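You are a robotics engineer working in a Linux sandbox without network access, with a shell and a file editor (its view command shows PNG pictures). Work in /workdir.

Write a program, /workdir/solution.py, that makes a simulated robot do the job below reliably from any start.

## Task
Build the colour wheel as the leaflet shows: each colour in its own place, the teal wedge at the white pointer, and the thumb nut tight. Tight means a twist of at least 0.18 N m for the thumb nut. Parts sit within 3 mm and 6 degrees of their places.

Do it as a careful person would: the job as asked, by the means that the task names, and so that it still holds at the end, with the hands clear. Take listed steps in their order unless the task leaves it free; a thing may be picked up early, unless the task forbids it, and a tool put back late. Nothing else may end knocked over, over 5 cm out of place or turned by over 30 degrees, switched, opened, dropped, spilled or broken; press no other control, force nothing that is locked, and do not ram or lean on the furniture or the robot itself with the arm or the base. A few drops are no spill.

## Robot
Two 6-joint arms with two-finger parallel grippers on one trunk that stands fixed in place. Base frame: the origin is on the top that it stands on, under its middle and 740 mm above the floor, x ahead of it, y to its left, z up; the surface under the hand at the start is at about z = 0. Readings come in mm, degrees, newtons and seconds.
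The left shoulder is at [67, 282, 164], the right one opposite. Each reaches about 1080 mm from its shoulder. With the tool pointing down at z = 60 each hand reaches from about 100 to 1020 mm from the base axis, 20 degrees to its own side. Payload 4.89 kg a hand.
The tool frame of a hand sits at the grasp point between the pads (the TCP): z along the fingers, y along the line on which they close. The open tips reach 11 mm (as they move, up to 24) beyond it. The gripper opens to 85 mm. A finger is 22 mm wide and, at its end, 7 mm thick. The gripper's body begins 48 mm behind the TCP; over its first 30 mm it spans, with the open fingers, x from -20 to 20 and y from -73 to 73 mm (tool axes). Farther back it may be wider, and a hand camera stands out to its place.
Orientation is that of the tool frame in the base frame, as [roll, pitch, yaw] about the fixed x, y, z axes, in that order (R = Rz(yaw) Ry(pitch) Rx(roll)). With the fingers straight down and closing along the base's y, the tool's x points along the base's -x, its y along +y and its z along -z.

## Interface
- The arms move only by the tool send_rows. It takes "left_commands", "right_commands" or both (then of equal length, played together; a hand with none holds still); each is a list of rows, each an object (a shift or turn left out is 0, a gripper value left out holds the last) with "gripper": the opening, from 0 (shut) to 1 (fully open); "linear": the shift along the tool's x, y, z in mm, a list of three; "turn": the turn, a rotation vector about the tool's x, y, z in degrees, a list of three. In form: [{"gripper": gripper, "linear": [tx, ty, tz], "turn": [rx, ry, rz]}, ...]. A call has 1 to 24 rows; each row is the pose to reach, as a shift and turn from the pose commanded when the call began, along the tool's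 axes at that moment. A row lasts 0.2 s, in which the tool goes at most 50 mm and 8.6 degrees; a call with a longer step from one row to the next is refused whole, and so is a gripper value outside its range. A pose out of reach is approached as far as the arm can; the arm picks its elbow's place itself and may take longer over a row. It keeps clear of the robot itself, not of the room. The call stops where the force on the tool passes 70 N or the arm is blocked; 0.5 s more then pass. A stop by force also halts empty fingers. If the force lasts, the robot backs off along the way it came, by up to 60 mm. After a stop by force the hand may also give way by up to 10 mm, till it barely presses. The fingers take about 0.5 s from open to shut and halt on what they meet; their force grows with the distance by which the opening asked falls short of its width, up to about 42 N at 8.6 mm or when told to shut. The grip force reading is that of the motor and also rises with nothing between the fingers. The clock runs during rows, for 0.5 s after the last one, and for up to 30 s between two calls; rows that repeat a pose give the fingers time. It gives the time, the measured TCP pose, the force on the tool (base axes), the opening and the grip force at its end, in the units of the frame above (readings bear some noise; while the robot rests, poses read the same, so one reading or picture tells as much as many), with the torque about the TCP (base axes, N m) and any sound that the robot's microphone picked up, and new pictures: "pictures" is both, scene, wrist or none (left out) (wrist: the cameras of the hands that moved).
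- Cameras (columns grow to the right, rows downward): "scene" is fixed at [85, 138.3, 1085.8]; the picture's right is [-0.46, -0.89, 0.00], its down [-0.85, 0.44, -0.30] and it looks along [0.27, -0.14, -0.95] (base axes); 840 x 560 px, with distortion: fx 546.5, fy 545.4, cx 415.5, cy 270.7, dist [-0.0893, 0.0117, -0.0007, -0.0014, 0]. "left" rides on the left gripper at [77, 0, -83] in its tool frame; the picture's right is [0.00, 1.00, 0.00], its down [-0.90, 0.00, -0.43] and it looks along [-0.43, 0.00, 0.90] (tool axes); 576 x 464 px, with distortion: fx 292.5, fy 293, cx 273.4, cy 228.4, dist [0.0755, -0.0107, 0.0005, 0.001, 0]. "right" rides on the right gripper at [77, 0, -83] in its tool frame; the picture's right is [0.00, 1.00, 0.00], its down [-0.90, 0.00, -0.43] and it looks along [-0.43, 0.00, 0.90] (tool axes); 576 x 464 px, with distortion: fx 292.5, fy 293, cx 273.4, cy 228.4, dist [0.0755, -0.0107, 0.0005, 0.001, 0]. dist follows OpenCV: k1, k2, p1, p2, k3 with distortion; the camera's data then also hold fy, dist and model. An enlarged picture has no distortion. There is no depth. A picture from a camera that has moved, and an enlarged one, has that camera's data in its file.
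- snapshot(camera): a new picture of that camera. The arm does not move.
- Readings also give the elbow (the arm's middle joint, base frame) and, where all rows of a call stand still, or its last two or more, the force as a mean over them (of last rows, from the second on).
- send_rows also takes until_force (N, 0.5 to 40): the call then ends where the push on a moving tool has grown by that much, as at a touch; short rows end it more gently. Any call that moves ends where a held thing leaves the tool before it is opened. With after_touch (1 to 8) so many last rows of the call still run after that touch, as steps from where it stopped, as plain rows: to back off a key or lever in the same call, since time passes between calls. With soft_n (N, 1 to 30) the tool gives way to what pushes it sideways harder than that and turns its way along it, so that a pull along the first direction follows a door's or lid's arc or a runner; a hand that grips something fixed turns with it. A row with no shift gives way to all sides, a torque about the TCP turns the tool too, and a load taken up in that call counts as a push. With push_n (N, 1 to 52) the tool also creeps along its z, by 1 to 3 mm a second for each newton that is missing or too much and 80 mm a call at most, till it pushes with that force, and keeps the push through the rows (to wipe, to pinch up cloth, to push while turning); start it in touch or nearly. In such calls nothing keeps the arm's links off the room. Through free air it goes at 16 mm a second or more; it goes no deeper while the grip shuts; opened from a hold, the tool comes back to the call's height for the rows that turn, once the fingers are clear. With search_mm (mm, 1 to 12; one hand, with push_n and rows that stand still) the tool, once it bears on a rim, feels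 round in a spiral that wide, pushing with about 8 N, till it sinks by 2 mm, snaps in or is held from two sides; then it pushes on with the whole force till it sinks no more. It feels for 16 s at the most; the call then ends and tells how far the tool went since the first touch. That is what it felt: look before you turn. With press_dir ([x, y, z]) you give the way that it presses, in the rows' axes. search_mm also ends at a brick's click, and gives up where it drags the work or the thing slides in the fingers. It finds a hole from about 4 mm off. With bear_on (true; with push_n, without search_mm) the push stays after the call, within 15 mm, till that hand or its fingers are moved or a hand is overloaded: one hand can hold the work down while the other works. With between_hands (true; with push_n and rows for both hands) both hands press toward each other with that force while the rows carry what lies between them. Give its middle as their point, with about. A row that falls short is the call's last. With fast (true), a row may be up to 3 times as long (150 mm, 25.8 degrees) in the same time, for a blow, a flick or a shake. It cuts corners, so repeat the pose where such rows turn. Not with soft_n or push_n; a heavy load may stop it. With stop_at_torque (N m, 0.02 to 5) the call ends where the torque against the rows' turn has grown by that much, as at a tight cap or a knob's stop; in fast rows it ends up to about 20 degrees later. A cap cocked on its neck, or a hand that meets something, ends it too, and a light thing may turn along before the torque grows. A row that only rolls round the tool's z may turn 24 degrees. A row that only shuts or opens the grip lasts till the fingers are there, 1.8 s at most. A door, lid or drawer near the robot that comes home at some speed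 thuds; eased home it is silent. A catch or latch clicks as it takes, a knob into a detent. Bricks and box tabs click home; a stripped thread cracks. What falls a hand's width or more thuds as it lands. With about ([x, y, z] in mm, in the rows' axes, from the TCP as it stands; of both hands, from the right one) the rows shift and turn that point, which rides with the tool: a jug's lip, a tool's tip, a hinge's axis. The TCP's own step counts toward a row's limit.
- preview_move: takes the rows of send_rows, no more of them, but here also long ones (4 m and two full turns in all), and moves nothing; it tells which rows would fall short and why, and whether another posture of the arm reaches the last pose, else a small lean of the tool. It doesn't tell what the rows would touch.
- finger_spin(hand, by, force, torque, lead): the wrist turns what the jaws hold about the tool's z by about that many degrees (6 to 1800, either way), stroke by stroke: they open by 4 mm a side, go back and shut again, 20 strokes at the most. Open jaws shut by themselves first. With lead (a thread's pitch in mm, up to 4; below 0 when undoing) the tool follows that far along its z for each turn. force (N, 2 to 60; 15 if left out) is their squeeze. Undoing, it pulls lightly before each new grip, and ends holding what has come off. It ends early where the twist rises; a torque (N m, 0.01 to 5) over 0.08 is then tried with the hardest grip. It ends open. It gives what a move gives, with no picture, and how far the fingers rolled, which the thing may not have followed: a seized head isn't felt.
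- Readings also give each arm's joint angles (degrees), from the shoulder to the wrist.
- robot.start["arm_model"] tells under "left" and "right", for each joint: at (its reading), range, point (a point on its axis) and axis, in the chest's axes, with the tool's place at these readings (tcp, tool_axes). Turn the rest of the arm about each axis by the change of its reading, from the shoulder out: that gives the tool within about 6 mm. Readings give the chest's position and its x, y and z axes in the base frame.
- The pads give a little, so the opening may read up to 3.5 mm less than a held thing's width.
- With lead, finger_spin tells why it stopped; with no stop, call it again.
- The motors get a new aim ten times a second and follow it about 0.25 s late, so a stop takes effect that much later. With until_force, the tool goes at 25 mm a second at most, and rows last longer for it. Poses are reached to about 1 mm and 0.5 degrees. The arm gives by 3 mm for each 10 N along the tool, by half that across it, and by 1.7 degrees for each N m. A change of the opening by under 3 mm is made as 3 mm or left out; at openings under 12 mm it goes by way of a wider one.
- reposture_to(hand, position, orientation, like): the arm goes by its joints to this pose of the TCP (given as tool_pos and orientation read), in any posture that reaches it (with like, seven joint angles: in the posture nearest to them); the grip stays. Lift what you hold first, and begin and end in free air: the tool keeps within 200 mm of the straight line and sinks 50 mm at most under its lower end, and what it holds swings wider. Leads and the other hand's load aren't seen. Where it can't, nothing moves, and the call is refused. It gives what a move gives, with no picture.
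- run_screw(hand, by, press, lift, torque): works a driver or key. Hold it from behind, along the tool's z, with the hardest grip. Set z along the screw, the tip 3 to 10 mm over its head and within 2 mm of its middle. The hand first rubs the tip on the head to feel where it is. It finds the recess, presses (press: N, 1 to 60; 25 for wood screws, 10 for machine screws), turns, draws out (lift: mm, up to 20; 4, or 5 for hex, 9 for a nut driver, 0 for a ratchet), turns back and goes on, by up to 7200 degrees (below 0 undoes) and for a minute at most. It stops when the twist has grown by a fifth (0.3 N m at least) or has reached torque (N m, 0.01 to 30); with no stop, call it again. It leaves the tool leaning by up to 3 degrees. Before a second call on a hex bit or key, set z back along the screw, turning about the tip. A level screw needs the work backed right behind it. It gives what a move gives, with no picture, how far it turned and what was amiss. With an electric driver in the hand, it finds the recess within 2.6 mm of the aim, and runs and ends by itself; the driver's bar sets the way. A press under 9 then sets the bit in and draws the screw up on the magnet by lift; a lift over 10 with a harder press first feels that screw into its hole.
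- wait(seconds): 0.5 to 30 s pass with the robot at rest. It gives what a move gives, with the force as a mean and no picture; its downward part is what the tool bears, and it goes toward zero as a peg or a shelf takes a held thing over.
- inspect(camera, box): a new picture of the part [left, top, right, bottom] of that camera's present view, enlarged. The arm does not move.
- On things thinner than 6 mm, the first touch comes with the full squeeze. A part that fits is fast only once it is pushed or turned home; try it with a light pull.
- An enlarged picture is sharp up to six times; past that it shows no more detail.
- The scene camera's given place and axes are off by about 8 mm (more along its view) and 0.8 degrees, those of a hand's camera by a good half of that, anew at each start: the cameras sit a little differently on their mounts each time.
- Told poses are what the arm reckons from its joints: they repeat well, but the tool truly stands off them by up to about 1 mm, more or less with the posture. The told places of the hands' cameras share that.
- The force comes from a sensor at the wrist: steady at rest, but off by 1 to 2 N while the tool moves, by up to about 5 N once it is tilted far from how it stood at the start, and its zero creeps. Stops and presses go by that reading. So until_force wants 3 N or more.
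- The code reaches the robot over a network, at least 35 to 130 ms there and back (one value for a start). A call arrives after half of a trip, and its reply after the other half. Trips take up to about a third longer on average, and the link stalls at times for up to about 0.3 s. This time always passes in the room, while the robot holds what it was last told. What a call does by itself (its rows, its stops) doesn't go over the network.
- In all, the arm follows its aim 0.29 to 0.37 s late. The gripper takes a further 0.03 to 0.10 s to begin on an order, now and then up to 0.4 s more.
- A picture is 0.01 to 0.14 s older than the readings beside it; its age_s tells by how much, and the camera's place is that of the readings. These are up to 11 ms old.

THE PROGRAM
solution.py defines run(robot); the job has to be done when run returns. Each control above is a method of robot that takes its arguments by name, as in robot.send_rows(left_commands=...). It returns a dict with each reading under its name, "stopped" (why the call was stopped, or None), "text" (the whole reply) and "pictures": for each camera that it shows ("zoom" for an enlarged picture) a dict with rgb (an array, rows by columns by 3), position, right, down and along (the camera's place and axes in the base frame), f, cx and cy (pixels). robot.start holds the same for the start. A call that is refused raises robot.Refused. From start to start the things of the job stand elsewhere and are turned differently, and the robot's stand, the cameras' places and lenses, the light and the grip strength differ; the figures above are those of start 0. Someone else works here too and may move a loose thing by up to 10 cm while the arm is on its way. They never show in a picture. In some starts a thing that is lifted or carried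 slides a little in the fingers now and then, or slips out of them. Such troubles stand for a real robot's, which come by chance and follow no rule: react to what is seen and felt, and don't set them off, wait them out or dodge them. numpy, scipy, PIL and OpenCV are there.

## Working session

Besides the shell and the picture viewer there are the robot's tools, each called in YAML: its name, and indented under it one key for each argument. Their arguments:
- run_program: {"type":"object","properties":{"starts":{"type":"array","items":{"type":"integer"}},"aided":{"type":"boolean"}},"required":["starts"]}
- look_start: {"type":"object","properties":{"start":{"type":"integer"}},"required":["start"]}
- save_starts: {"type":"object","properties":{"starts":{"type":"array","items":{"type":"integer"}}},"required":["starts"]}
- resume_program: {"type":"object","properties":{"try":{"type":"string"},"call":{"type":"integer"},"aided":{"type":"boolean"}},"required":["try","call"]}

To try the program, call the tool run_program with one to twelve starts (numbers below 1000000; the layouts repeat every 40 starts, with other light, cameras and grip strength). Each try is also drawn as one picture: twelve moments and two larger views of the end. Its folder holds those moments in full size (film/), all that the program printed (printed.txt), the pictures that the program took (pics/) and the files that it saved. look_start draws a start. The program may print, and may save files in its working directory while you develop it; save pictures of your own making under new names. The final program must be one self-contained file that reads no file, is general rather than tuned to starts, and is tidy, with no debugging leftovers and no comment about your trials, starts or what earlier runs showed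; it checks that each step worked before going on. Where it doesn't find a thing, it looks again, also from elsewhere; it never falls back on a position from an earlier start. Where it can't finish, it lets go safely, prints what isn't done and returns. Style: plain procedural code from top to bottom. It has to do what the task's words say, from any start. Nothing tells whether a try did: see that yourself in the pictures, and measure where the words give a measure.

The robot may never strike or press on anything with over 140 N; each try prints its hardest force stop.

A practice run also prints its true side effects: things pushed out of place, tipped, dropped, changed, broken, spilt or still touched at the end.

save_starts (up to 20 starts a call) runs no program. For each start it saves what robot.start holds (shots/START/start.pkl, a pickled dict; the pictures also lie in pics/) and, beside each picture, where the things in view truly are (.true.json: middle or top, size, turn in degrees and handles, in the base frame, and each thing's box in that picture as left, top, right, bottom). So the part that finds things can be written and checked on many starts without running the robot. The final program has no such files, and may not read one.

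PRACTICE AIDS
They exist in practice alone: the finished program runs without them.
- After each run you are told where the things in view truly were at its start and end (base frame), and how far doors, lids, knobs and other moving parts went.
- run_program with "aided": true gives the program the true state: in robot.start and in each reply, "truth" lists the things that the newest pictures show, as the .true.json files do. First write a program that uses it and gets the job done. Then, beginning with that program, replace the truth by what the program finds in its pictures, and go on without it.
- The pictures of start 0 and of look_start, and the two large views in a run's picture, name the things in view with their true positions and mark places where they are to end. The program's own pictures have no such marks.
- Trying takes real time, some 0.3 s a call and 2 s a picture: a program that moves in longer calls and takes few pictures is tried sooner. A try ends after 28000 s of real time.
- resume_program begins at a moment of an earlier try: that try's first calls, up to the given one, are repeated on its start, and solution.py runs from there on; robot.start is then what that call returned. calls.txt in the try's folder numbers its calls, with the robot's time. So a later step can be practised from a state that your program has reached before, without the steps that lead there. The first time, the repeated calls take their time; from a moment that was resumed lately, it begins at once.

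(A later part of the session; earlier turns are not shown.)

```bash
cd /workdir/dev; cat src/e_search.py src/g_job.py
```

```text
# ---------------------------------------------------------------- finding the wheel and the parts

def look(target, distance, span=None, hands=None, wrist=None):
    """A picture of the target by the hand that gets there best, with its wrist near the angles given."""
    if out_of_time():
        return None
    options = [(hand, *lookouts(hand, target, distance)) for hand in hands or S.hands]
    for hand, postures, cost in sorted(options, key=lambda option: option[2].min()):
        if wrist is not None:
            cost = cost + np.abs(postures[:, 3:] - wrist).sum(1)
        if go_to_best(hand, postures, cost):
            S.looks.append((hand, posture(hand)))
            return photograph(hand, target, span)
    settle()
    return None


def yaw_of(at):
    return np.degrees(np.arctan2(at[1, 0], at[0, 0]))


def locate_wheel():
    """Looks over the table until the wheel shows."""
    for hand, x, y in [("left", 340, 190), ("right", 340, -120), ("left", 340, 400), ("left", 300, 50),
                       ("right", 340, -380), ("left", 450, 250), ("right", 450, -200)]:
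        view = look(np.array([x, y, 0.0]), 460, hands=[hand])
        at = view and find_wheel(view, np.arange(-88, 90, 4))
        if at is not None:
            S.wheel.pose = S.board = pose(at[:3, 3] * (1, 1, 0), yaw_of(at) * Z)
            S.things["wheel"] = S.wheel
            return True
    return False


def note_pointer(view, at):
    """Adds to the count of how much lighter the wheel is at its far mark than at its near one."""
    marks = np.array([[x, y, 37] for x in (114, 116, 118) for y in (-4, -2, 0, 2, 4)])
    marks = apply(at @ turns(Z, [0, 180]), marks)
    if in_sight(view, marks.reshape(-1, 3)).all():
        far, near = np.percentile(sample(view.tones, project(view, marks))[..., 0], 20, axis=1)
        S.pointer += far - near


def calibrate(hand):
    """Learns how a hand's camera sits on its mount, from the wheel as seen with the wrist turned various ways."""
    sightings = []
    for wrist in (0, 90, -110), (20, 90, -40), (-10, 105, 40), (0, 75, 110), (0, 90, 0), (-20, 80, -70):
        view = look(apply(S.wheel.pose, 44 * Z)[0], 290, 340, [hand], wrist)
        at = view and find_wheel(view, yaw_of(S.wheel.pose) + np.array([-1.5, 0, 1.5]))
        if at is not None:
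            note_pointer(view, at)
            sightings.append((view.told, inv(view.camera) @ at))
        if len(sightings) == 4:
            break
    else:
        return
    marks = 100 * spoke([0, 90, 180, 270]) + 44 * Z

    def misfit(values):
        skew, wheel = pose(values[:3], values[3:6]), pose(values[6:9], values[9:])
        apart = [apply(told @ skew @ seen, marks) - apply(wheel, marks) for told, seen in sightings]
        return np.r_[np.ravel(apart), values[:11] / (8, 8, 8, 1, 1, 1, np.inf, np.inf, 0.3, 0.05, 0.05)]

    values = least_squares(misfit, np.r_[np.zeros(6), S.wheel.pose[:3, 3], turn_of(S.wheel.pose)]).x
    S.skew[hand] = pose(values[:3], values[3:6])
    S.wheel.pose = S.board = pose(values[6:9], values[9:])
    S.hands.append(hand)


def seat_of(name):
    """A part's seat in the wheel's frame."""
    return turns(Z, 180 * (S.pointer < 0)) @ SEATS[name]


def note_wheel(at):
    """Notes where the wheel stands now, and with it the parts that it holds."""
    S.wheel.pose = pose(at[:3, 3], yaw_of(at) * Z)
    for name in S.seated:
        S.things[name].pose = S.wheel.pose @ seat_of(name)


def all_but(thing):
    return [other for other in S.things.values() if other is not thing]


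def see_wheel(view):
    """Measures where the wheel stands now, as a push may shift it a little. Tells whether it shows."""
    best = None, 0
    for shift in 0 * Z, *(2 * spoke([0, 90, 180, 270])):
        best = best_of([best, fit(view, "wheel", pose(shift) @ S.wheel.pose, 2.5, (1.5, 1.5, 0.1, 0.3), all_but(S.wheel))])
        if best[1] > 0.58:
            break
    if best[1] > 0.42:
        note_wheel(best[0])
    return best[1] > 0.42


def overview():
    """A picture of the whole wheel from above, which is sought anew if it has been moved."""
    for distance in 290, 400, 400:
        view = look(apply(S.wheel.pose, 44 * Z)[0], distance, 1.2 * distance)
        if view is None or see_wheel(view):
            return view
        at = find_wheel(view, yaw_of(S.wheel.pose) + np.arange(-40, 41, 4))
        if at is not None:
            note_wheel(at)
    return None


def take_in(finds, names, least):
    """Shares out the kit's names among the finds and notes where the named parts lie. Tells whether all do."""
    table = np.zeros((len(KIT), len(finds)))
    for row, name in enumerate(KIT):
        for column, find in enumerate(finds):
            stayed = name in S.things and norm(middle_of(find) - middle_of(S.things[name])) < 18
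            table[row, column] = max(worth(find, name) + 0.1 * stayed, 0)
    named = {list(KIT)[row]: finds[column] for row, column in zip(*linear_sum_assignment(-table))}
    found = {name: named[name] for name in names if name in named and worth(named[name], name) > least}
    S.things.update(found)
    return len(found) == len(names)


def places(xs, ys):
    return apply(S.board, np.array([(x, y, 20) for y in ys for x in xs]))


def survey():
    """Looks over the board on both sides of the wheel and notes the parts."""
    finds = []
    for target in places((50, -130), (380, 200, -200, -380)):
        view = look(target, 380, 440)
        finds += detect(view, SEARCHES) if view else []
    take_in(distinct(finds), KIT, 0.12)


def finds_of(view, name, grounds):
    """What a picture shows of this part's kind; if the part may have been dropped, also however it has tumbled."""
    searches, tumbles = ([search for search in table if search[0] == KIT[name][0]] for table in (SEARCHES, TUMBLES))
    finds = [find for ground in grounds for find in detect(view, searches, ground)]
    upright = [thing for thing in finds + [S.things[other] for other in S.seated] if thing.kind == "wedge"]
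    for ground in grounds if name in S.taken and tumbles else ():
        for find in detect(view, tumbles, ground, name):  # a wedge's plain underside fits an upright wedge as well
            if tilt_of(find.pose) < 135 or all(norm((find.pose - other.pose)[:2, 3]) > 16 for other in upright):
                finds.append(find)
    return distinct(finds)


def spot(name, target, distance, span, least):
    """Looks for one part around the target; on the wheel too, if it may have been dropped there."""
    view = look(target, distance, span)
    grounds = grounds_near(target, span / 2) if name in S.taken else [8]
    return view is not None and take_in(finds_of(view, name, grounds), [name], least)


def find_part(name):
    """Looks closely at a part. If it is not where it was, looks round that place and then everywhere, twice."""
    targets = [*places((50, -130), (380, 200, 0, -200, -380)), *places((-40, -240), (470, 290, 100, -100, -290, -470))]
    if name in S.things:
        last = middle_of(S.things[name])
        if spot(name, last, 210, 170, 0.15):
            return True
        targets = [last, last] + sorted(targets, key=lambda target: norm(target - last))
    return any(spot(name, target, 360, 380, least) and spot(name, middle_of(S.things[name]), 210, 170, least)
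               for least in (0.25, 0.1) for target in targets)


def shows_seated(view, name):
    """Whether a picture shows a part in its seat."""
    thing, seat = S.things[name], S.wheel.pose @ seat_of(name)
    at, score = fit(view, thing.kind, seat, 2, (1.5, 0.3, 0.5, 1.5), all_but(thing))
    return score > 0.48 and norm((at - seat)[:3, 3]) < 2.2


def check_seat(hand, name):
    """Looks from where a hand stands whether a part lies in its seat."""
    kind = KIT[name][0]
    see_wheel(photograph(hand))
    middle = apply(S.wheel.pose @ seat_of(name), SHAPES[kind].middle)[0]
    return shows_seated(photograph(hand, middle, 3.6 * SHAPES[kind].radius), name)


def in_seat(name):
    """Whether a part lies in its seat, as two out of three close looks from different sides tell."""
    middle, votes = apply(S.wheel.pose @ seat_of(name), SHAPES[KIT[name][0]].middle)[0], []
    while votes.count(True) < 2 and votes.count(False) < 2:
        view = look(middle, 210, 300)
        votes.append(bool(view and check_seat(view.hand, name)))
    return votes[-1]


# ---------------------------------------------------------------- the job

def attempt(name):
    """Takes a part to its seat or, if it lies too awkwardly for that, to a better rest. Tells whether it is seated."""
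    plan = plan_grasp(name)
    if plan is None or not take(name, plan):
        return False
    hand, thing = plan.hand, S.things[name]
    on_stud = thing.kind in ("hub", "washer", "nut") and norm((thing.pose - S.wheel.pose)[:2, 3]) < 5
    placed = on_stud and thing.kind == "nut"
    if not placed:
        rise(hand, max((96 if on_stud else 80) - thing.pose[2, 3], 30))
        placed = plan.rest is None and put_in(hand, name)
    if placed:
        fast = thing.kind != "nut" or tighten(hand, thing)
        let_go(hand, thing.width + 10)
        return fast and (check_seat(hand, name) or in_seat(name))
    if holds(hand, thing) and plan.rest is None:
        S.misses.append((hand, posture(hand)))
        rise(hand, 45)
    if holds(hand, thing):
        put_down(hand, thing, plan.rest or 0)
    if width(hand) > thing.width + 4:
        if plan.rest is None:
            overview()
        return False
    thing.pose = tool(hand) @ thing.held  # it has slipped out: look first under where the hand was
    thing.pose[2, 3] = min(grounds_near(middle_of(thing), 0))
    over_seat = norm((thing.pose - S.wheel.pose @ seat_of(name))[:2, 3]) < 15
    return over_seat and thing.kind != "nut" and in_seat(name)


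def install(name):
    """Brings one part into its seat, with as many fresh looks and grasps as that takes."""
    S.looks, S.misses = [], []
    for tries in range(1, 15):
        if not find_part(name):
            return
        if attempt(name):
            S.seated.append(name)
            note_wheel(S.wheel.pose)
            return
        if tries % 5 == 0:  # the find may be a mistaken one
            del S.things[name]


def review(names):
    """Looks over the whole wheel, and strikes out those of the parts that are not in their seats."""
    view = overview()
    for name in names:
        if name in S.seated and not ((view and shows_seated(view, name)) or in_seat(name) or out_of_time()):
            S.seated.remove(name)


def install_all(names):
    """Seats these parts; one that fails gets another go when the others are out of the way."""
    for _ in range(3):
        for name in names:
            if name not in S.seated:
                install(name)
        review(names)
        if all(name in S.seated for name in names):
            return True
    return False


def build():
    if not locate_wheel():
        return
    for hand in SIDE:
        calibrate(hand)
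    if not S.hands:
        return
    survey()
    wedges, discs, stack = list(KIT)[:10], list(KIT)[10:14], list(KIT)[14:]
    for names in wedges, discs, *([name] for name in stack), discs:
        if not install_all(names):
            break
    for hand in SIDE:
        if abs(tool(hand)[1, 3] - S.wheel.pose[1, 3]) < 250:
            travel(hand, parks(hand)[0])


def begin(robot):
    S.robot, S.now = robot, robot.start
    S.aim = {hand: tool(hand) for hand in SIDE}
    S.mount = {hand: inv(tool(hand)) @ camera_of(robot.start["pictures"][hand]) for hand in SIDE}
    S.skew = {hand: np.eye(4) for hand in SIDE}
    S.board_tones = {hand: np.zeros(3) for hand in SIDE}
    S.wheel, S.board, S.pointer, S.things, S.taken = Record(kind="wheel"), None, 0.0, {}, set()
    S.hands, S.seated, S.looks, S.misses = [], [], [], []


def run(robot):
    begin(robot)
    try:
        build()
    except robot.Refused as refusal:
        print("The robot refused a step:", refusal)
        for hand in SIDE:
            if width(hand) < 40:  # it may hold a part: set that down on whatever is under it
                feel(hand, up(30 - tool(hand)[2, 3]) @ S.aim[hand], 4)
                let_go(hand, width(hand) + SPARE)
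    missing = [name for name in KIT if name not in S.seated]
    print("Not done: " + ", ".join(missing) if missing else "The wheel is built and the thumb nut is tight.")
```

```bash
cd /workdir/dev; cat src/f_handling.py; cat lg.sh; cat tumble.py
```

```text
# ---------------------------------------------------------------- choosing a grasp

SPINS = turns(Z, np.arange(0, 360, 15))
SPARE = 16  # how much wider than a part the fingers open to come round it
BACK = pose(-70 * Z)  # from a grasp to where the hand stands off and looks
SIDE_GRIPS = {"disc": (11, 36, 22), "nut": (20, 30, 27)}  # for a part that lies: where to hold it, its width and length


def grasp_at(at, across, depth, cost, spins=SPINS, end=0, lean=90):
    """A grasp whose fingertips reach depth beyond a pose in the part's frame; it may also be spun about the part."""
    return Record(tools=spins @ at @ up(depth - tip_of(across)), width=across, cost=cost, end=end, lean=lean)


def grasps(kind):
    """The ways to hold a part: from one of its ends or, if it has toppled, from the side or at its edges."""
    for end, across, depth in SHAPES[kind].grips:
        for lean in 0, 12, -12, 25, -25, 38, -38, 50, -50:
            at = up(depth + end * dot(np.abs(spoke(lean)), (8, 11, 0))) @ turns(Y, 90 + 90 * end + lean)
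            yield grasp_at(at, across, 8, abs(lean) / 3 + 8 * (0 < depth < 3), end=end, lean=lean)
    if kind in SIDE_GRIPS:
        height, diameter, length = SIDE_GRIPS[kind]
        for lean, roll in np.ndindex(3, 4):
            across = length if roll % 2 else diameter
            if lean == 1 or across == diameter:
                yield grasp_at(up(height) @ turns(Y, 70 + 20 * lean) @ turns(Z, 90 * roll), across, 5, 15)
    for roll in turns(Z, [0, 180]) if kind == "wedge" else ():
        for x, across, sign in (-8, 41, 1), (22, 57, -1):
            for lean in 0, 30, 55, 80:
                yield grasp_at(pose((x, 0, 5)) @ turns(Y, sign * lean) @ roll, across, 8, 15, SPINS[:1], -1, lean)
        for side in 1, -1:
            for way in 78, 108, 138:
                at = pose((19, -19 * side, 7)) @ turns(Z, way * side - 90) @ turns(X, -90) @ roll
                yield grasp_at(at, 14, 7, 15, SPINS[:1])


def work_effort(hand, tools, across, thing):
    """How unhandy it is to take or leave a part with the tool at each of these poses."""
    slant = tilt_of(DOWN @ tools)
    cost = np.where(slant < 56, slant / 3, np.inf) + sameness(hand, postures_of(hand, tools), S.misses)
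    for at, opening in ((tools, across + SPARE), (tools, across), (tools @ BACK, across + SPARE),
                        (tools @ up(-25), across + SPARE), (up(12) @ tools @ up(-12), across)):
        free = np.isfinite(cost)
        if free.any():
            cost[free] += effort(hand, postures_of(hand, at[free]), opening, posture(hand), ignore=thing) / 3
    return cost


def rests(hand, thing, tilt):
    """Poses with this tilt in which a part could be left on free spots of the board, handy to be taken up again."""
    body, aslant = SHAPES[thing.kind], 0 < tilt < 180
    spots = places((-70, -20, 30, 80), (-350, -300, -250, -200, 200, 250, 300, 350))
    room = np.min([norm((spots - middle_of(other))[:, :2], axis=1) - SHAPES[other.kind].radius
                   for other in all_but(thing)], axis=0) - body.radius
    cost = np.abs(postures_of(hand, pose(spots) @ DOWN)[:, 1] - 380) + 5 * np.maximum(70 - room, 0)
    best = [k for k in np.argsort(cost) if room[k] > -20][:6]
    lying = turns(Z, np.arange(0, 360, 30) if aslant else [0]) @ turns(Y, tilt) @ pose(-body.middle)
    poses = (pose(spots[best])[:, None] @ lying).reshape(-1, 1, 4, 4) @ SPINS
    poses = up(BOARD_TOP - apply(poses, body.corners)[..., 2].min(-1)) @ poses
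    again = np.min([work_effort(hand, poses[:, :1] @ grasp.tools[::6], grasp.width, thing).min(1)
                    for grasp in grasps(thing.kind)
                    if grasp.end == (-1 if tilt == 180 else 1) and abs(grasp.lean) == 50 * aslant], axis=0)
    return poses[[k for k in np.argsort(again) if again[k] < again.min() + 25][:24 if aslant else 3]].reshape(-1, 4, 4)


def rolled_level(thing):
    """A part's pose; a round part is taken as rolled about its axis so that its y is level."""
    if thing.kind == "wedge":
        return thing.pose
    axis = thing.pose[:3, 2]
    return pose(thing.pose[:3, 3]) @ turns(Z, np.degrees(np.arctan2(axis[1], axis[0]))) @ turns(Y, tilt_of(thing.pose))


def plan_grasp(name):
    """The best grasp that takes a part to its seat, or else to a rest from which it is easier to take.

    A wedge that is left aslant on the board tips back on to its base.
    """
    thing, best = S.things[name], Record(cost=np.inf)
    part, seat, options = rolled_level(thing), S.wheel.pose @ seat_of(name), []
    for hand in S.hands:
        for grasp in grasps(thing.kind):
            cost = work_effort(hand, part @ grasp.tools, grasp.width, thing) + grasp.cost
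            if np.isfinite(cost).any():
                options.append((hand, grasp, cost))
    options.sort(key=lambda option: option[2].min())
    aslant = [(50, 200), (70, 280)] if thing.kind == "wedge" else [(90, 240)]
    for tilt, detour in (None, 0), (0, 110), *aslant, (180, 420):
        goals = {}
        for hand, grasp, cost in options:
            if cost.min() + detour > best.cost or (tilt is None and thing.kind == "nut" and grasp.lean):
                continue
            if tilt is not None and hand not in goals:
                goals[hand] = rests(hand, thing, tilt)
            tools = seat @ grasp.tools if tilt is None else goals[hand] @ grasp.tools[0]
            there = work_effort(hand, up(5) @ tools, grasp.width, thing)
            cost = cost + detour + (there if tilt is None and thing.kind == "wedge" else there.min(initial=np.inf))
            if cost.min() < best.cost:
                best = Record(cost=cost.min(), hand=hand, width=grasp.width, rest=tilt, part=part,
                              tool=grasp.tools[cost.argmin()])
    return best if np.isfinite(best.cost) else None


# ---------------------------------------------------------------- taking a part and setting it down

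def holds(hand, thing):
    return -4.5 < width(hand) - thing.width < 3


def feel(hand, goal, step, force=5):
    """Moves slowly toward the goal and stops at a touch. Tells whether it got there untouched."""
    return straight(hand, goal, step, until_force=force)


def rise(hand, height):
    """Lifts the tool by that much, or by less if it must; more along the fingers where the robot is in the way."""
    for share in 1, 0.4:
        for lean in 0, 0.5, 1, 4:
            way = Z - lean * S.aim[hand][:3, 2]
            path = line(S.aim[hand], pose(share * height * way / way[2]) @ S.aim[hand], 12)
            if in_reach(hand, path):
                return send(hand, path)
    return False


def let_go(hand, opening):
    """Opens the fingers and draws the hand back."""
    set_fingers(hand, opening)
    straight(hand, S.aim[hand] @ BACK, 18)


def take(name, plan):
    """Stands off from a part, looks where it lies now and grips it."""
    hand, thing = plan.hand, S.things[name]
    standoff, there = postures_of(hand, plan.part @ plan.tool @ np.array([BACK, np.eye(4)]))
    S.misses.append((hand, there))
    if not (make_way(hand, [standoff, there]) and travel(hand, standoff, plan.width + SPARE)):
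        return False
    view, level = photograph(hand, middle_of(thing), 130), abs(plan.part[2, 2]) > 0.999
    at, score = fit(view, thing.kind, plan.part, 4, (2, 0.7, 0.2, 5) if level else (2, 2, 8, 8))
    goal = at @ plan.tool
    if score < 0.45 or norm((at - plan.part)[:3, 3]) > 8 or not in_reach(hand, line(S.aim[hand], goal, 15)):
        return False
    thing.pose, thing.width = at, plan.width
    straight(hand, goal @ up(-45))
    if not feel(hand, goal, 4, 7):
        straight(hand, goal @ BACK, 15)
        return False
    set_fingers(hand, 0)
    if not holds(hand, thing):
        let_go(hand, plan.width + SPARE)
        return False
    if thing.kind == "washer" and "stand" not in S.things:
        S.things["stand"] = Record(kind="washer", pose=at)
    thing.held = inv(S.aim[hand]) @ at
    S.misses.pop()
    S.taken.add(name)
    return True


def carry(hand, thing, goals, height):
    """Carries a part to that height over the handiest of the goals, and gives that goal."""
    tools = goals @ inv(thing.held)
    cost = work_effort(hand, up(5) @ tools, thing.width, thing)
    load = thing, apply(thing.held, SHAPES[thing.kind].corners[::3])
    for k in np.argsort(cost)[:4]:
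        if np.isfinite(cost[k]) and holds(hand, thing):
            above, there = postures_of(hand, up([height, 0]) @ tools[k])
            if make_way(hand, [above, there]) and travel(hand, above, load=load):
                return goals[k]
            S.misses.append((hand, there))
    return None


def see_held(hand, thing):
    """Measures how a part sits in the fingers now. Tells whether it is there."""
    thing.pose = tool(hand) @ thing.held
    if not holds(hand, thing):
        return False
    view = photograph(hand, middle_of(thing), 2.6 * SHAPES[thing.kind].radius + 20)
    at, score = fit(view, thing.kind, view.tool @ thing.held, 3, (3, 3, 3, 5))
    if score < 0.55:
        at, score = best_of([(at, score + 0.05)] + [
            fit(view, thing.kind, view.tool @ pose(shift) @ thing.held @ pose(turn=lean * thing.held[1, :3]), 4, (4, 4, 8, 8))
            for shift in (0 * Z, 5 * Z, 5 * X, -5 * X) for lean in (0, -10, 10)])
    if score > 0.35:
        thing.pose, thing.held = at, inv(view.tool) @ at
    return score > 0.35


def has_room(hand, thing, goal):
    """Whether the hand can set a part at the goal and draw back, as the part now sits in the fingers."""
    tools = up(5) @ goal @ inv(thing.held) @ np.array([np.eye(4), BACK])
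    own, rest = gaps(hand, postures_of(hand, tools), thing.width, ignore=thing)
    return own.min() > -5 and rest.min() > -3


def put_down(hand, thing, tilt):
    """Lays a held part on a free spot of the board or, failing that, on whatever is right under it."""
    goal = carry(hand, thing, rests(hand, thing, tilt), 50)
    if not holds(hand, thing):
        return
    if see_held(hand, thing) and goal is not None and has_room(hand, thing, goal):
        straight(hand, up(14) @ goal @ inv(thing.held), 12)
    lowest = apply(S.aim[hand] @ thing.held, SHAPES[thing.kind].corners)[:, 2].min()
    feel(hand, up(-lowest - 3) @ S.aim[hand], max(lowest / 20, 1.2))
    thing.pose = tool(hand) @ thing.held
    let_go(hand, thing.width + SPARE)


def home_in(hand, goal):
    """Comes down to goal from one side, again and again with a better aim, until the tool reads right."""
    aim = goal
    for _ in range(4):
        way = up([6, 6, 6, 6, 6, 4.5, 3, 1.5, 0, 0]) @ aim
        way[1:3] = pose(2 * spoke(posture(hand)[0] + 90)) @ way[1:3]
        if not send(hand, way, until_force=6):
            return
        miss = (tool(hand) - goal)[:3, 3]
        if norm(miss[:2]) < 0.3:
            return
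        aim = pose(-miss) @ aim


def search(hand, radius):
    """Presses lightly down and feels round for the way in."""
    S.now = S.robot.send_rows(**{hand + "_commands": [{"linear": [0, 0, 0]}] * 2}, push_n=8, search_mm=radius,
                              press_dir=(-S.aim[hand][2, :3]).tolist())
    S.aim[hand] = tool(hand)


def put_in(hand, name):
    """Lines a held part up over its seat by eye and lowers it in by feel. Tells whether it went in."""
    thing, seat = S.things[name], seat_of(name)
    entry = (43.5 if thing.kind in ("wedge", "disc") else 84) - seat[2, 3]
    short = {"washer": 7, "nut": 10}.get(thing.kind, 3)  # how far over its seat it may stop: on the pads or the thread
    goals = S.wheel.pose @ (seat[None] if thing.kind == "wedge" else seat @ SPINS)
    goal = carry(hand, thing, goals, max(entry + 20, 44))
    seat = goal if goal is None else inv(S.wheel.pose) @ goal
    if goal is None or not (see_held(hand, thing) and see_wheel(photograph(hand))):
        return False
    for radius in 2, 3, 4:
        if not has_room(hand, thing, S.wheel.pose @ seat):
            return False
        feel(hand, up(entry + 7.5) @ S.wheel.pose @ seat @ inv(thing.held), 5)
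        if not (see_held(hand, thing) and has_room(hand, thing, S.wheel.pose @ seat)):
            return False
        see_wheel(photograph(hand))
        goal = S.wheel.pose @ seat @ inv(thing.held)
        home_in(hand, up(entry + 2) @ goal)
        feel(hand, up(goal[2, 3] - 2 - tool(hand)[2, 3]) @ S.aim[hand], 1 + entry / 50)
        touched = tool(hand)[2, 3] - goal[2, 3]
        if touched > short and holds(hand, thing):
            search(hand, radius)
        height = tool(hand)[2, 3] - goal[2, 3]
        if height < short or (thing.kind == "nut" and height < touched - 2.5):
            thing.pose = tool(hand) @ thing.held
            return holds(hand, thing)
    return False


def twist(hand, nut):
    """Turns the nut on with the hardest grip, a little at a time. Tells whether that takes a firm twist."""
    straight(hand, S.aim[hand] @ turns(Z, -30))
    idle, torques = S.now[hand + "_wrist_torque"][2], []
    set_fingers(hand, 0)
    for _ in range(14):
        straight(hand, S.aim[hand] @ turns(Z, 2))
        torques.append(S.now[hand + "_wrist_torque"][2] - idle)
        if len(torques) > 2 and not 0.07 < np.median(torques[-3:]) < 0.34:
            break
    return holds(hand, nut) and np.sort(torques)[-2] > 0.26


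def tighten(hand, nut):
    """Runs the nut down its stud and pulls it tight. Tells whether it is."""
    for _ in range(6):
        S.now = S.robot.finger_spin(hand=hand, by=1800, force=15, torque=0.3, lead=1.25)
        S.aim[hand] = tool(hand)
        if twist(hand, nut):
            return True
        if not holds(hand, nut):
            break
    return False
#!/bin/bash
# lg.sh run part nlines [skip]
awk -v p="install $2" 'index($0,p){f=1} f' /workdir/runs/$1/log.txt | grep -v "saved\|fit  see_held" | sed -E 's/stopped in row ([0-9]+) \([a-z]+ hand\): the force on the tool changed.* F /touch row \1 F /; s/  +/ /g' | awk '{k=$3 $4 $5 $6 $7; if($3=="in_reach" && k==p) next; p=k; print}' | tail -n +${4:-1} | head -${3:-40} | cut -c1-${W:-170}
"""practice only: tumbles parts on purpose, then lets the program recover them"""
import wrap,cw,drops,numpy as np
from cw import *
def tumble(name,rng):
    wrap.cur[0]=name; S.looks,S.misses=[],[]
    if not cw.find_part(name): return
    thing=S.things[name]; part=rolled_level(thing); best=None
    for hand in S.hands:
        for g in grasps(thing.kind):
            if g.end==1 and abs(g.lean)==50:
                c=work_effort(hand,part@g.tools,g.width,thing)+rng.uniform(0,30,len(g.tools))
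                if best is None or c.min()<best.cost: best=Record(cost=c.min(),hand=hand,width=g.width,rest=100,part=part,tool=g.tools[c.argmin()])
    if not np.isfinite(best.cost) or not cw.take(name,best): return
    h=best.hand; cw.rise(h,60); goals=rests(h,thing,102)
    if rng.random()<0.4:
        p=apply(S.wheel.pose,rng.uniform(50,90)*spoke(rng.uniform(0,360)))[0]; goals[:,:2,3]=p[:2]; goals[:,2,3]+=56
        cw.carry(h,thing,goals,rng.uniform(10,30))
    else: cw.carry(h,thing,goals,rng.uniform(40,75))
    cw.set_fingers(h,best.width+25); thing.pose=tool(h)@thing.held; cw.settle()
    thing.pose[2,3]=min(grounds_near(middle_of(thing),0)); wrap.log('TUMBLED',name,apply(inv(S.wheel.pose),middle_of(thing))[0].round())
def main(robot,limit=1500,order=None):
    def body(r):
        cw.TIME_LIMIT=limit; cw.begin(r); rng=np.random.default_rng(int(abs(S.now['left_tool_pos'][0])*10))
        drops.arm(only=('hub','washer','nut'),late=0.3); cw.tighten=lambda h,n:True
        cw.locate_wheel(); [cw.calibrate(h) for h in SIDE]; cw.survey(); names=list(KIT)
        todo=[names[k] for k in rng.permutation(10)[:4]]+[names[10+rng.integers(4)]]
        todo=todo[:2]+['hub plate','washer']+todo[2:] if False else todo+['hub plate','washer']
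        for name in todo:
            if out_of_time(): break
            if KIT[name][0] in('wedge','disc'): tumble(name,rng)
            cw.install(name); wrap.log('RESULT',name,name in S.seated); print(name[:5],int(name in S.seated),int(S.now['t']),end='; ')
    wrap.main(robot,body)
```

```bash
cd /workdir/dev; for r in 168 170 172 174 176 177; do echo == $r; cat ../runs/027_start$r/printed.txt | cut -c1-300; grep -n "RESULT\|TUMBLED\|DROPPED" ../runs/027_start$r/log.txt | cut -c1-100; done; grep -n "70 N\|force" ../runs/027_start177/log.txt | grep -v "changed" | head
```

```text
== 168
sage  1 217; plum  1 286; navy  1 429; cream 1 557; gold  1 632; hub p 1 727; washe 0 975; 
32:  93  145.5 TUMBLED sage wedge [-71. 249.   2.]
72: 139  217.9 RESULT sage wedge True
86: 158  241.1 TUMBLED plum wedge [ -20. -312.   19.]
110: 194  286.9 RESULT plum wedge True
118: 215  317.2 TUMBLED navy wedge [ 28. -57.  41.]
203: 286  429.3 RESULT navy wedge True
211: 307  460.1 TUMBLED cream wedge [-41.  48.  40.]
285: 358  557.3 RESULT cream wedge True
293: 377  584.8 TUMBLED gold disc [ 27. 349.   6.]
317: 414  632.4 RESULT gold disc True
328: 433  657.3     DROPPED hub plate [353.  40. 136.] local [ -2.   1. 136.]
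385: 495  727.7 RESULT hub plate True
396: 511  748.6     DROPPED washer [355.  41. 132.] local [  0.   1. 132.]
622: 688  975.1 RESULT washer False
== 170
pink  1 290; brown 1 402; navy  1 496; teal  1 676; white 1 750; hub p 1 816; washe 1 889; 
32: 107  187.0 TUMBLED pink wedge [-70. 301.   7.]
114: 174  290.1 RESULT pink wedge True
122: 194  317.4 TUMBLED brown wedge [ -70. -200.    3.]
169: 255  402.8 RESULT brown wedge True
177: 273  425.7 TUMBLED navy wedge [-6. 91. 39.]
234: 319  496.7 RESULT navy wedge True
242: 341  524.2 TUMBLED teal wedge [-8. 64. 39.]
345: 435  676.6 RESULT teal wedge True
353: 453  701.8 TUMBLED white disc [49. 48. 41.]
383: 489  750.0 RESULT white disc True
394: 505  768.1     DROPPED hub plate [460.  14. 115.] local [ 106. -225.  115.]
423: 542  816.6 RESULT hub plate True
434: 558  837.4     DROPPED washer [353. 239. 132.] local [ -1.  -0. 132.]
473: 610  889.4 RESULT washer True
== 172
navy  1 224; musta 1 310; teal  1 386; cream 1 519; gold  1 589; hub p 1 664; washe 0 825; 
32:  92  145.3 TUMBLED navy wedge [14. 68. 41.]
100: 141  224.2 RESULT navy wedge True
108: 163  257.8 TUMBLED mustard wedge [ -71. -247.    3.]
132: 202  310.9 RESULT mustard wedge True
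140: 222  337.9 TUMBLED teal wedge [ -71. -201.    7.]
168: 259  386.6 RESULT teal wedge True
176: 280  420.1 TUMBLED cream wedge [68. 44. 38.]
250: 329  519.1 RESULT cream wedge True
258: 347  546.3 TUMBLED gold disc [-70. 350.   5.]
283: 382  589.9 RESULT gold disc True
294: 401  615.3     DROPPED hub plate [ 454. -160.  120.] local [  98. -200.  120.]
325: 440  664.6 RESULT hub plate True
336: 456  685.9     DROPPED washer [355.  40. 132.] local [ -0.  -0. 132.]
527: 568  825.9 RESULT washer False
== 174
pink  0 504; plum  1 597; coral 0 1232; musta 0 1501; 
32:  92  145.4 TUMBLED pink wedge [-53. -10.  43.]
505: 293  504.2 RESULT pink wedge False
513: 311  529.1 TUMBLED plum wedge [  32. -298.    5.]
558: 363  597.1 RESULT plum wedge True
566: 383  626.7 TUMBLED coral wedge [ 36. -42.  40.]
1003: 778 1232.5 RESULT coral wedge False
1011: 796 1255.9 TUMBLED mustard wedge [  29. -351.    3.]
1207: 938 1501.0 RESULT mustard wedge False
== 176
pink  1 251; coral 0 735; red w 1 873; brown 1 992; black 1 1066; hub p 1 1144; washe 1 1208; 
32:  92  144.3 TUMBLED pink wedge [-19. 350.   7.]
98: 163  251.2 RESULT pink wedge True
106: 183  277.9 TUMBLED coral wedge [ 23. -48.  43.]
649: 406  735.2 RESULT coral wedge False
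657: 424  763.9 TUMBLED red wedge [-12. -96.  43.]
745: 491  873.3 RESULT red wedge True
753: 512  908.2 TUMBLED brown wedge [  81. -202.    3.]
800: 570  992.2 RESULT brown wedge True
815: 589 1019.7 TUMBLED black disc [ 89. 380.  19.]
840: 626 1066.9 RESULT black disc True
851: 645 1092.6     DROPPED hub plate [417. -60. 126.] local [ 62. -97. 127.]
882: 684 1144.1 RESULT hub plate True
894: 700 1164.6     DROPPED washer [384. -34. 128.] local [ 29. -74. 127.]
925: 735 1208.3 RESULT washer True
== 177
coral 1 234; plum  1 510; red w 1 593; pink  1 717; white 1 788; hub p 1 875; washe 1 986; 
32:  93  146.9 TUMBLED coral wedge [ 82. 201.   3.]
91: 153  234.5 RESULT coral wedge True
99: 173  262.7 TUMBLED plum wedge [ -69. -248.    7.]
372: 324  510.1 RESULT plum wedge True
380: 344  537.8 TUMBLED red wedge [-47. -67.  39.]
413: 381  593.7 RESULT red wedge True
421: 404  626.5 TUMBLED pink wedge [ 30. 348.   7.]
460: 469  717.6 RESULT pink wedge True
468: 487  742.7 TUMBLED white disc [-78.  40.  42.]
498: 523  788.6 RESULT white disc True
509: 541  810.5     DROPPED hub plate [352.  40. 135.] local [ -2.   1. 135.]
564: 601  875.5 RESULT hub plate True
575: 617  894.3     DROPPED washer [ 389. -236.  113.] local [  34. -275.  113.]
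644: 694  986.8 RESULT washer True
591: 630  907.2   ! send_rows stopped in row 1 (right hand): the force on the tool passed its limit at 70 N (the readings are from after the stop); the commanded pose is now the measured one | stops so far: 1, the hardest at 70 N F [0.1, -0.4, 2.0] T [0.08, 0.01, 0.02] P [366.7, -293.7, 39.8] w 0.0
603: 649  928.5     ! send_rows stopped in row 7 (right hand): the held thing left the tool; the commanded pose is now the measured one | stops so far: 1, the hardest at 70 N F [0.7, -0.8, 0.4] T [0.12, 0.11, 0.0] P [399.8, -116.4, 124.0] w 0.0
```

```bash
cd /workdir/dev; cat wrap.py; cat drops.py; cat fv.py
```

```text
"""dev wrapper: logs to log.txt, saves fits and checkpoints"""
import sys,os,time,pickle,traceback,copy
import numpy as np, cv2
cv2.setNumThreads(1)
import cw
from cw import *
np.set_printoptions(precision=2,suppress=True,linewidth=200)
LOG=open('log.txt','a',buffering=1); depth=[0]; calls=[0]; stack=[]; cur=['']; lastreply=[None]; lastprev=['']
def log(*a): print(f"{calls[0]:4d} {S.now['t'] if hasattr(S,'now') else 0:6.1f} "+' '*depth[0]+' '.join(str(x) for x in a),file=LOG)
def short(v):
    if isinstance(v,np.ndarray):
        if v.shape==(4,4): return f"<{v[:3,3].round(1)} t{tilt_of(v):.1f}>"
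        return str(v.round(1)) if v.size<8 else f"arr{v.shape}"
    if isinstance(v,Record):
        if hasattr(v,'rgb'): return f"view({v.hand})"
        if hasattr(v,'cost'): return f"plan({v.hand} cost {v.cost:.0f} rest {v.rest} w{v.width} lean {180-tilt_of(v.tool):.0f} U{postures_of(v.hand,v.part@v.tool).round()})"
        return f"{v.kind}{middle_of(v).round(1)}t{tilt_of(v.pose):.0f}"+(f" s{v.score:.2f}" if hasattr(v,'score') else '')+(f" c{(v.colour*100).round()}" if hasattr(v,'colour') else '')
    if isinstance(v,(list,tuple)): return '['+', '.join(short(x) for x in v)+']'
    if isinstance(v,dict): return '{..}'
    if isinstance(v,float): return f"{v:.2f}"
    return str(v)
class Proxy:
    def __init__(s,r): s.r=r; s.start=r.start; s.Refused=r.Refused
    def __getattr__(s,k):
        f=getattr(s.r,k)
        def g(**kw):
            try: r=f(**kw)
            except s.Refused as x: log('REFUSED',k,x); calls[0]+=1; raise
            calls[0]+=1
            if k=='send_rows': lastreply[0]=r
            if k=='preview_move': lastprev[0]=r['text']
            if r.get('stopped') or k=='finger_spin' or 'search_mm' in kw or 'sound' in r['text'] or 'heard' in r['text']:
                h='left' if 'left_commands' in kw or kw.get('hand')=='left' else 'right'
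                log('!',k,r.get('stopped'),'|',' '.join(l for l in r['text'].split('\n') if not l.startswith(('left','right','chest','t:','stopped')))[:420],'F',r.get(h+'_force'),'T',r.get(h+'_wrist_torque'),'P',r.get(h+'_tool_pos'),'w',r.get(h+'_grip_width'))
            return r
        return g
def state(): return {k:v for k,v in vars(S).items() if k not in('robot','now')}
def trace(n,args=True):
    f=getattr(cw,n)
    def g(*a,**k):
        if n=='install': cur[0]=a[0]
        if n in('install','tighten','put_in'): pickle.dump(state(),open(f'ck_{calls[0]:04d}_{n}_{cur[0].replace(" ","_")}.pkl','wb'))
        if args: log(n,*[short(x)[:70] for x in a])
        depth[0]+=1; stack.append(n); t=time.process_time()
        try: r=f(*a,**k)
        finally: depth[0]-=1; stack.pop()
        if args or not(r is True or r is np.True_ or isinstance(r,np.ndarray) or (n=='found_seated' and r is False)): log(' =',n,short(r),f"cpu{time.process_time()-t:.1f}" if time.process_time()-t>1 else '')
        return r
    setattr(cw,n,g)
def install_hooks():
    for n in 'locate_wheel calibrate survey install spot take put_in put_down tighten review in_seat'.split(): hasattr(cw,n) and trace(n)
    for n in 'plan_grasp detect check_seat carry travel make_way feel see_held see_wheel shows_seated twist rise'.split(): hasattr(cw,n) and trace(n,False)
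    send0=cw.send
    def send(h,path,*a,**k):
        r=send0(h,path,*a,**k)
        if not r and not lastreply[0].get('stopped'): log('send short',h,'U',postures_of(h,path[-1]).round(),'at',posture(h).round(),'J',S.now[h+'_joint angles'],'|',' '.join(l for l in lastreply[0]['text'].split('\n') if not l.startswith(('left','right','chest','t:')))[:300])
        return r
    cw.send=send
    reach0=cw.in_reach
    def in_reach(h,path):
        r=reach0(h,path)
        if not r: log('in_reach False',h,postures_of(h,path[-1]).round(),len(path),' '.join(lastprev[0].split('\n'))[:600])
        return r
    cw.in_reach=in_reach
    straight0=cw.straight
    def straight(h,*a,**k):
        r=straight0(h,*a,**k)
        if stack and stack[-1]=='twist': log('tz',S.now[h+'_wrist_torque'][2])
        return r
    cw.straight=straight
    holds0=cw.holds
    def holds(h,t):
        r=holds0(h,t)
        if not r: log('holds False',width(h),t.width)
        return r
    cw.holds=holds
    home0=cw.home_in
    def home_in(h,g):
        c=calls[0]; home0(h,g); log('home_in',calls[0]-c,(tool(h)-g)[:3,3].round(2))
    cw.home_in=home_in
    fit0=cw.fit; os.makedirs('fits',exist_ok=True); cnt=[0]
    def save(view,**kw):
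        v=copy.copy(view); del v.tones; v.rgb=cv2.imencode('.png',view.rgb)[1]; cnt[0]+=1
        pickle.dump(dict(view=v,name=cur[0],call=calls[0],**kw),open(f'fits/{cnt[0]:04d}_{stack[-1] if stack else ""}.pkl','wb')); return cnt[0]
    last=[None]
    def fit(view,kind,guess,reach,*a,**k):
        at,s=fit0(view,kind,guess,reach,*a,**k)
        if stack and stack[-1] in('take','see_held','see_wheel','shows_seated'):
            n=save(view,kind=kind,guess=guess,at=at,score=s,reach=reach,a=a) if last[0] is not view else ''; last[0]=view
            log('fit',n,stack[-1],kind,f"s{s:.2f}",'d',(at-guess)[:3,3].round(2),'r',turn_of(at@inv(guess)).round(1))
        return at,s
    cw.fit=fit
    det0=cw.detect
    def detect(view,kinds,ground=8,name=None):
        r=det0(view,kinds,ground,name); log('saved',save(view,kinds=list(kinds),ground=ground,found=r,S={k:v for k,v in state().items() if k!='things'})); return r
    cw.detect=detect
def resume(robot,path):
    vars(S).update(pickle.load(open(path,'rb'))); S.robot=robot; S.now=robot.start
    s0=pickle.load(open('/workdir/shots/0/start.pkl','rb')); robot.start=dict(robot.start,pictures=s0['pictures'])
def main(robot,body=None):
    install_hooks(); p=Proxy(robot)
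    try: (body or cw.run)(p)
    except Exception: log(traceback.format_exc()); print(traceback.format_exc()[-600:])
    log('END cpu',round(time.process_time()))
"""practice only: lets parts fall on purpose while carried, to test the recovery"""
import wrap,cw,numpy as np
from cw import *
def arm(p=0.6,only=None,seed=None,late=0.5):
    send0=cw.send; done={}; 
    def send(h,path,opening=None,**k):
        name=wrap.cur[0]
        rng=S.__dict__.setdefault('rng',np.random.default_rng(int(abs(S.now['left_tool_pos'][0])*10) if seed is None else seed))
        if 'carry' in wrap.stack and 'put_in' in wrap.stack and 'make_way' not in wrap.stack and (only is None or any(o in name for o in only)):
            if name not in done:
                done[name]=rng.random()>(1 if KIT[name][0] in('washer','hub','nut') else p)
            far=norm((path[-1]-S.wheel.pose)[:2,3])
            if not done[name] and far<150:
                done[name]=True
                n=len(path); j=int(rng.integers(max(n-4,0),n)) if rng.random()<late else int(rng.integers(0,n))
                j=min(j,19); rows=rows_for(h,path[:j+2]); rows[j]['gripper']=float(min((width(h)+8)/85,1))
                S.now=S.robot.send_rows(**{h+'_commands':rows}); S.aim[h]=path[:j+2][-1]
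                wrap.log('DROPPED',name,tool(h)[:3,3].round(),'local',apply(inv(S.wheel.pose),tool(h)[:3,3])[0].round())
                send0(h,np.array([S.aim[h]]*3),0); return False
        return send0(h,path,opening,**k)
    cw.send=send
def main(robot,**k):
    def body(r): arm(**k); cw.run(r)
    wrap.main(robot,body)
from tv import *
np.set_printoptions(precision=2,suppress=True,linewidth=200)
def load(f):
    d=pickle.load(open(f,'rb')); v=d['view']; v.rgb=cv2.imdecode(v.rgb,1)
    light=np.log(v.rgb.astype(np.float32)+30); v.tones=cv2.GaussianBlur(light@np.float32([[0.33,1.1,0],[0.45,-1.1,0.8],[0.22,0,-0.8]]),(0,0),.8); return d
def show(d,scale=1):
    v=d['view']
    if 'found' in d: return draw(v,[(t.kind,t.pose,f"{t.kind} {t.score:.2f}") for t in d['found']],scale)
    return draw(v,[(d['kind'],d['at'],f"{d['score']:.2f}")],scale)
if __name__=='__main__':
    # fv.py cols width run:n,n,n ...
    ims=[]
    for a in sys.argv[3:]:
        r,ns=a.split(':')
        for n in ns.split(','):
            raw=n.endswith('r'); d=load(glob.glob(f'/workdir/runs/{r}/fits/{int(n.rstrip("r")):04d}*')[0]); ims.append(d['view'].rgb if raw else show(d))
    sheet(ims,int(sys.argv[1]),int(sys.argv[2]))
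```

```bash
cd /workdir/dev; sed -n 575,644p ../runs/027_start177/log.txt | grep -v saved | cut -c1-230; grep -n "^6[23][0-9]" ../runs/027_start177/calls.txt | cut -c1-250 | head -20
```

```text
 617  894.3     DROPPED washer [ 389. -236.  113.] local [  34. -275.  113.]
 618  895.9     = travel False 
 618  895.9    holds False 0.0 24
 618  895.9    holds False 0.0 24
 618  895.9    holds False 0.0 24
 618  895.9    = carry None 
 618  895.9   = put_in False 
 618  895.9  holds False 0.0 24
 618  895.9  holds False 0.0 24
 618  895.9  spot washer [ 389.8 -234.9   10. ] 210 170 0.15
 622  899.0    = detect [washer[ 368.2 -294.1   14. ]t0 s0.82 c[ 44. -14. -20.]] 
 622  899.0   = spot True 
 622  899.0   = plan_grasp plan(right cost 25 rest None w24 lean 0 U[  -2.  305.   37.    0.   90. -145.]) 
 622  899.0  take washer plan(right cost 25 rest None w24 lean 0 U[  -2.  305.   37.    0.   90
 626  902.8   fit 204 take washer s0.92 d [-0.08  0.28  0.59] r [ 0.  0. -0.]
 630  907.2   ! send_rows stopped in row 1 (right hand): the force on the tool passed its limit at 70 N (the readings are from after the stop); the commanded pose is now the measured one | stops so far: 1, the hardest at 70 N F [0
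 631  909.5   holds False 0.0 24
 633  912.4   = take False 
 633  912.4  spot washer [ 368.1 -293.8   14.6] 210 170 0.15
 637  916.2    = detect [washer[ 368.2 -293.8   14. ]t0 s0.87 c[ -7. -10. -16.]] 
 637  916.2   = spot True 
 637  916.2   = plan_grasp plan(right cost 25 rest None w24 lean 0 U[ -1. 305.  37.   0.  90. -47.]) 
 637  916.2  take washer plan(right cost 25 rest None w24 lean 0 U[ -1. 305.  37.   0.  90. -47
 641  920.8   fit 206 take washer s0.88 d [ 0.1  -0.2   0.03] r [0. 0. 0.]
 645  926.5   = take True 
 647  928.5  put_in right washer
 649  928.5     ! send_rows stopped in row 7 (right hand): the held thing left the tool; the commanded pose is now the measured one | stops so far: 1, the hardest at 70 N F [0.7, -0.8, 0.4] T [0.12, 0.11, 0.0] P [399.8, -116.4, 12
 650  931.8     = travel False 
 650  931.8    holds False 0.0 24
 650  931.8    holds False 0.0 24
 650  931.8    holds False 0.0 24
 650  931.8    = carry None 
 650  931.8   = put_in False 
 650  931.8  holds False 0.0 24
 650  931.8  holds False 0.0 24
 650  931.8  spot washer [ 399.9 -116.5   10. ] 210 170 0.15
 654  934.5    = detect [] 
 654  934.5    = detect [] 
 654  934.5   = spot False 
 654  934.5  spot washer [ 399.9 -116.5   10. ] 360 380 0.25
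 658  938.3    = detect [washer[ 390.9 -177.2   14. ]t0 s0.86 c[-17.  -9. -16.]] 
 658  938.3    = detect [] 
 658  938.3    = detect [] 
 658  938.3   = spot True cpu1.3
 658  938.3  spot washer [ 390.9 -177.2   14. ] 210 170 0.25
 662  944.2    = detect [washer[ 390.9 -177.5   14. ]t0 s0.63 c[ -7. -12. -18.]] 
 662  944.2   = spot True 
 662  944.2   = plan_grasp plan(right cost 21 rest None w24 lean 0 U[ 17. 388.  37.  -0.  90.  95.]) 
 662  944.2  take washer plan(right cost 21 rest None w24 lean 0 U[ 17. 388.  37.  -0.  90.  95
 666  948.7   fit 213 take washer s0.69 d [-0.02  0.04  0.22] r [-0. -0. -0.]
 670  954.4   = take True 
 672  956.5  put_in right washer
 676  960.1    fit 214 see_held washer s0.86 d [-0.42 -0.23  0.29] r [-0.2 -0.2  0. ]
 678  961.4    fit 215 see_wheel wheel s0.78 d [ 0.27  0.08 -0.29] r [ 0.1 -0.   0. ]
 681  964.5    fit 216 see_held washer s0.84 d [ 0.03 -0.03 -0.05] r [ 0. -0.  0.]
 683  965.8    fit 217 see_wheel wheel s0.79 d [-0.08  0.    0.03] r [ 0. -0. -0.]
 687  977.0   home_in 4 [-0.35  0.1   0.12]
 688  981.0   = put_in True 
 692  985.4    fit 218 see_wheel wheel s0.80 d [-0.11  0.16  0.12] r [ 0.1 -0.  -0. ]
 694  986.8    fit 219 shows_seated washer s0.83 d [ 0.29  0.1  -0.06] r [0.  0.2 0. ]
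 694  986.8  = install None cpu10.3
 694  986.8 RESULT washer True
620:620 897.9 s send_rows
621:621 899.0 s wait
622:622 899.1 s inspect
623:623 900.6 s preview_move
624:624 901.7 s send_rows
625:625 902.8 s wait
626:626 903.0 s inspect
627:627 903.1 s preview_move
628:628 904.1 s send_rows
629:629 907.2 s send_rows
630:630 908.3 s send_rows
631:631 909.5 s wait
632:632 910.8 s send_rows
633:633 912.4 s send_rows
634:634 912.8 s preview_move
635:635 915.1 s send_rows
636:636 916.2 s wait
637:637 916.4 s inspect
638:638 917.7 s preview_move
639:639 919.7 s send_rows
```

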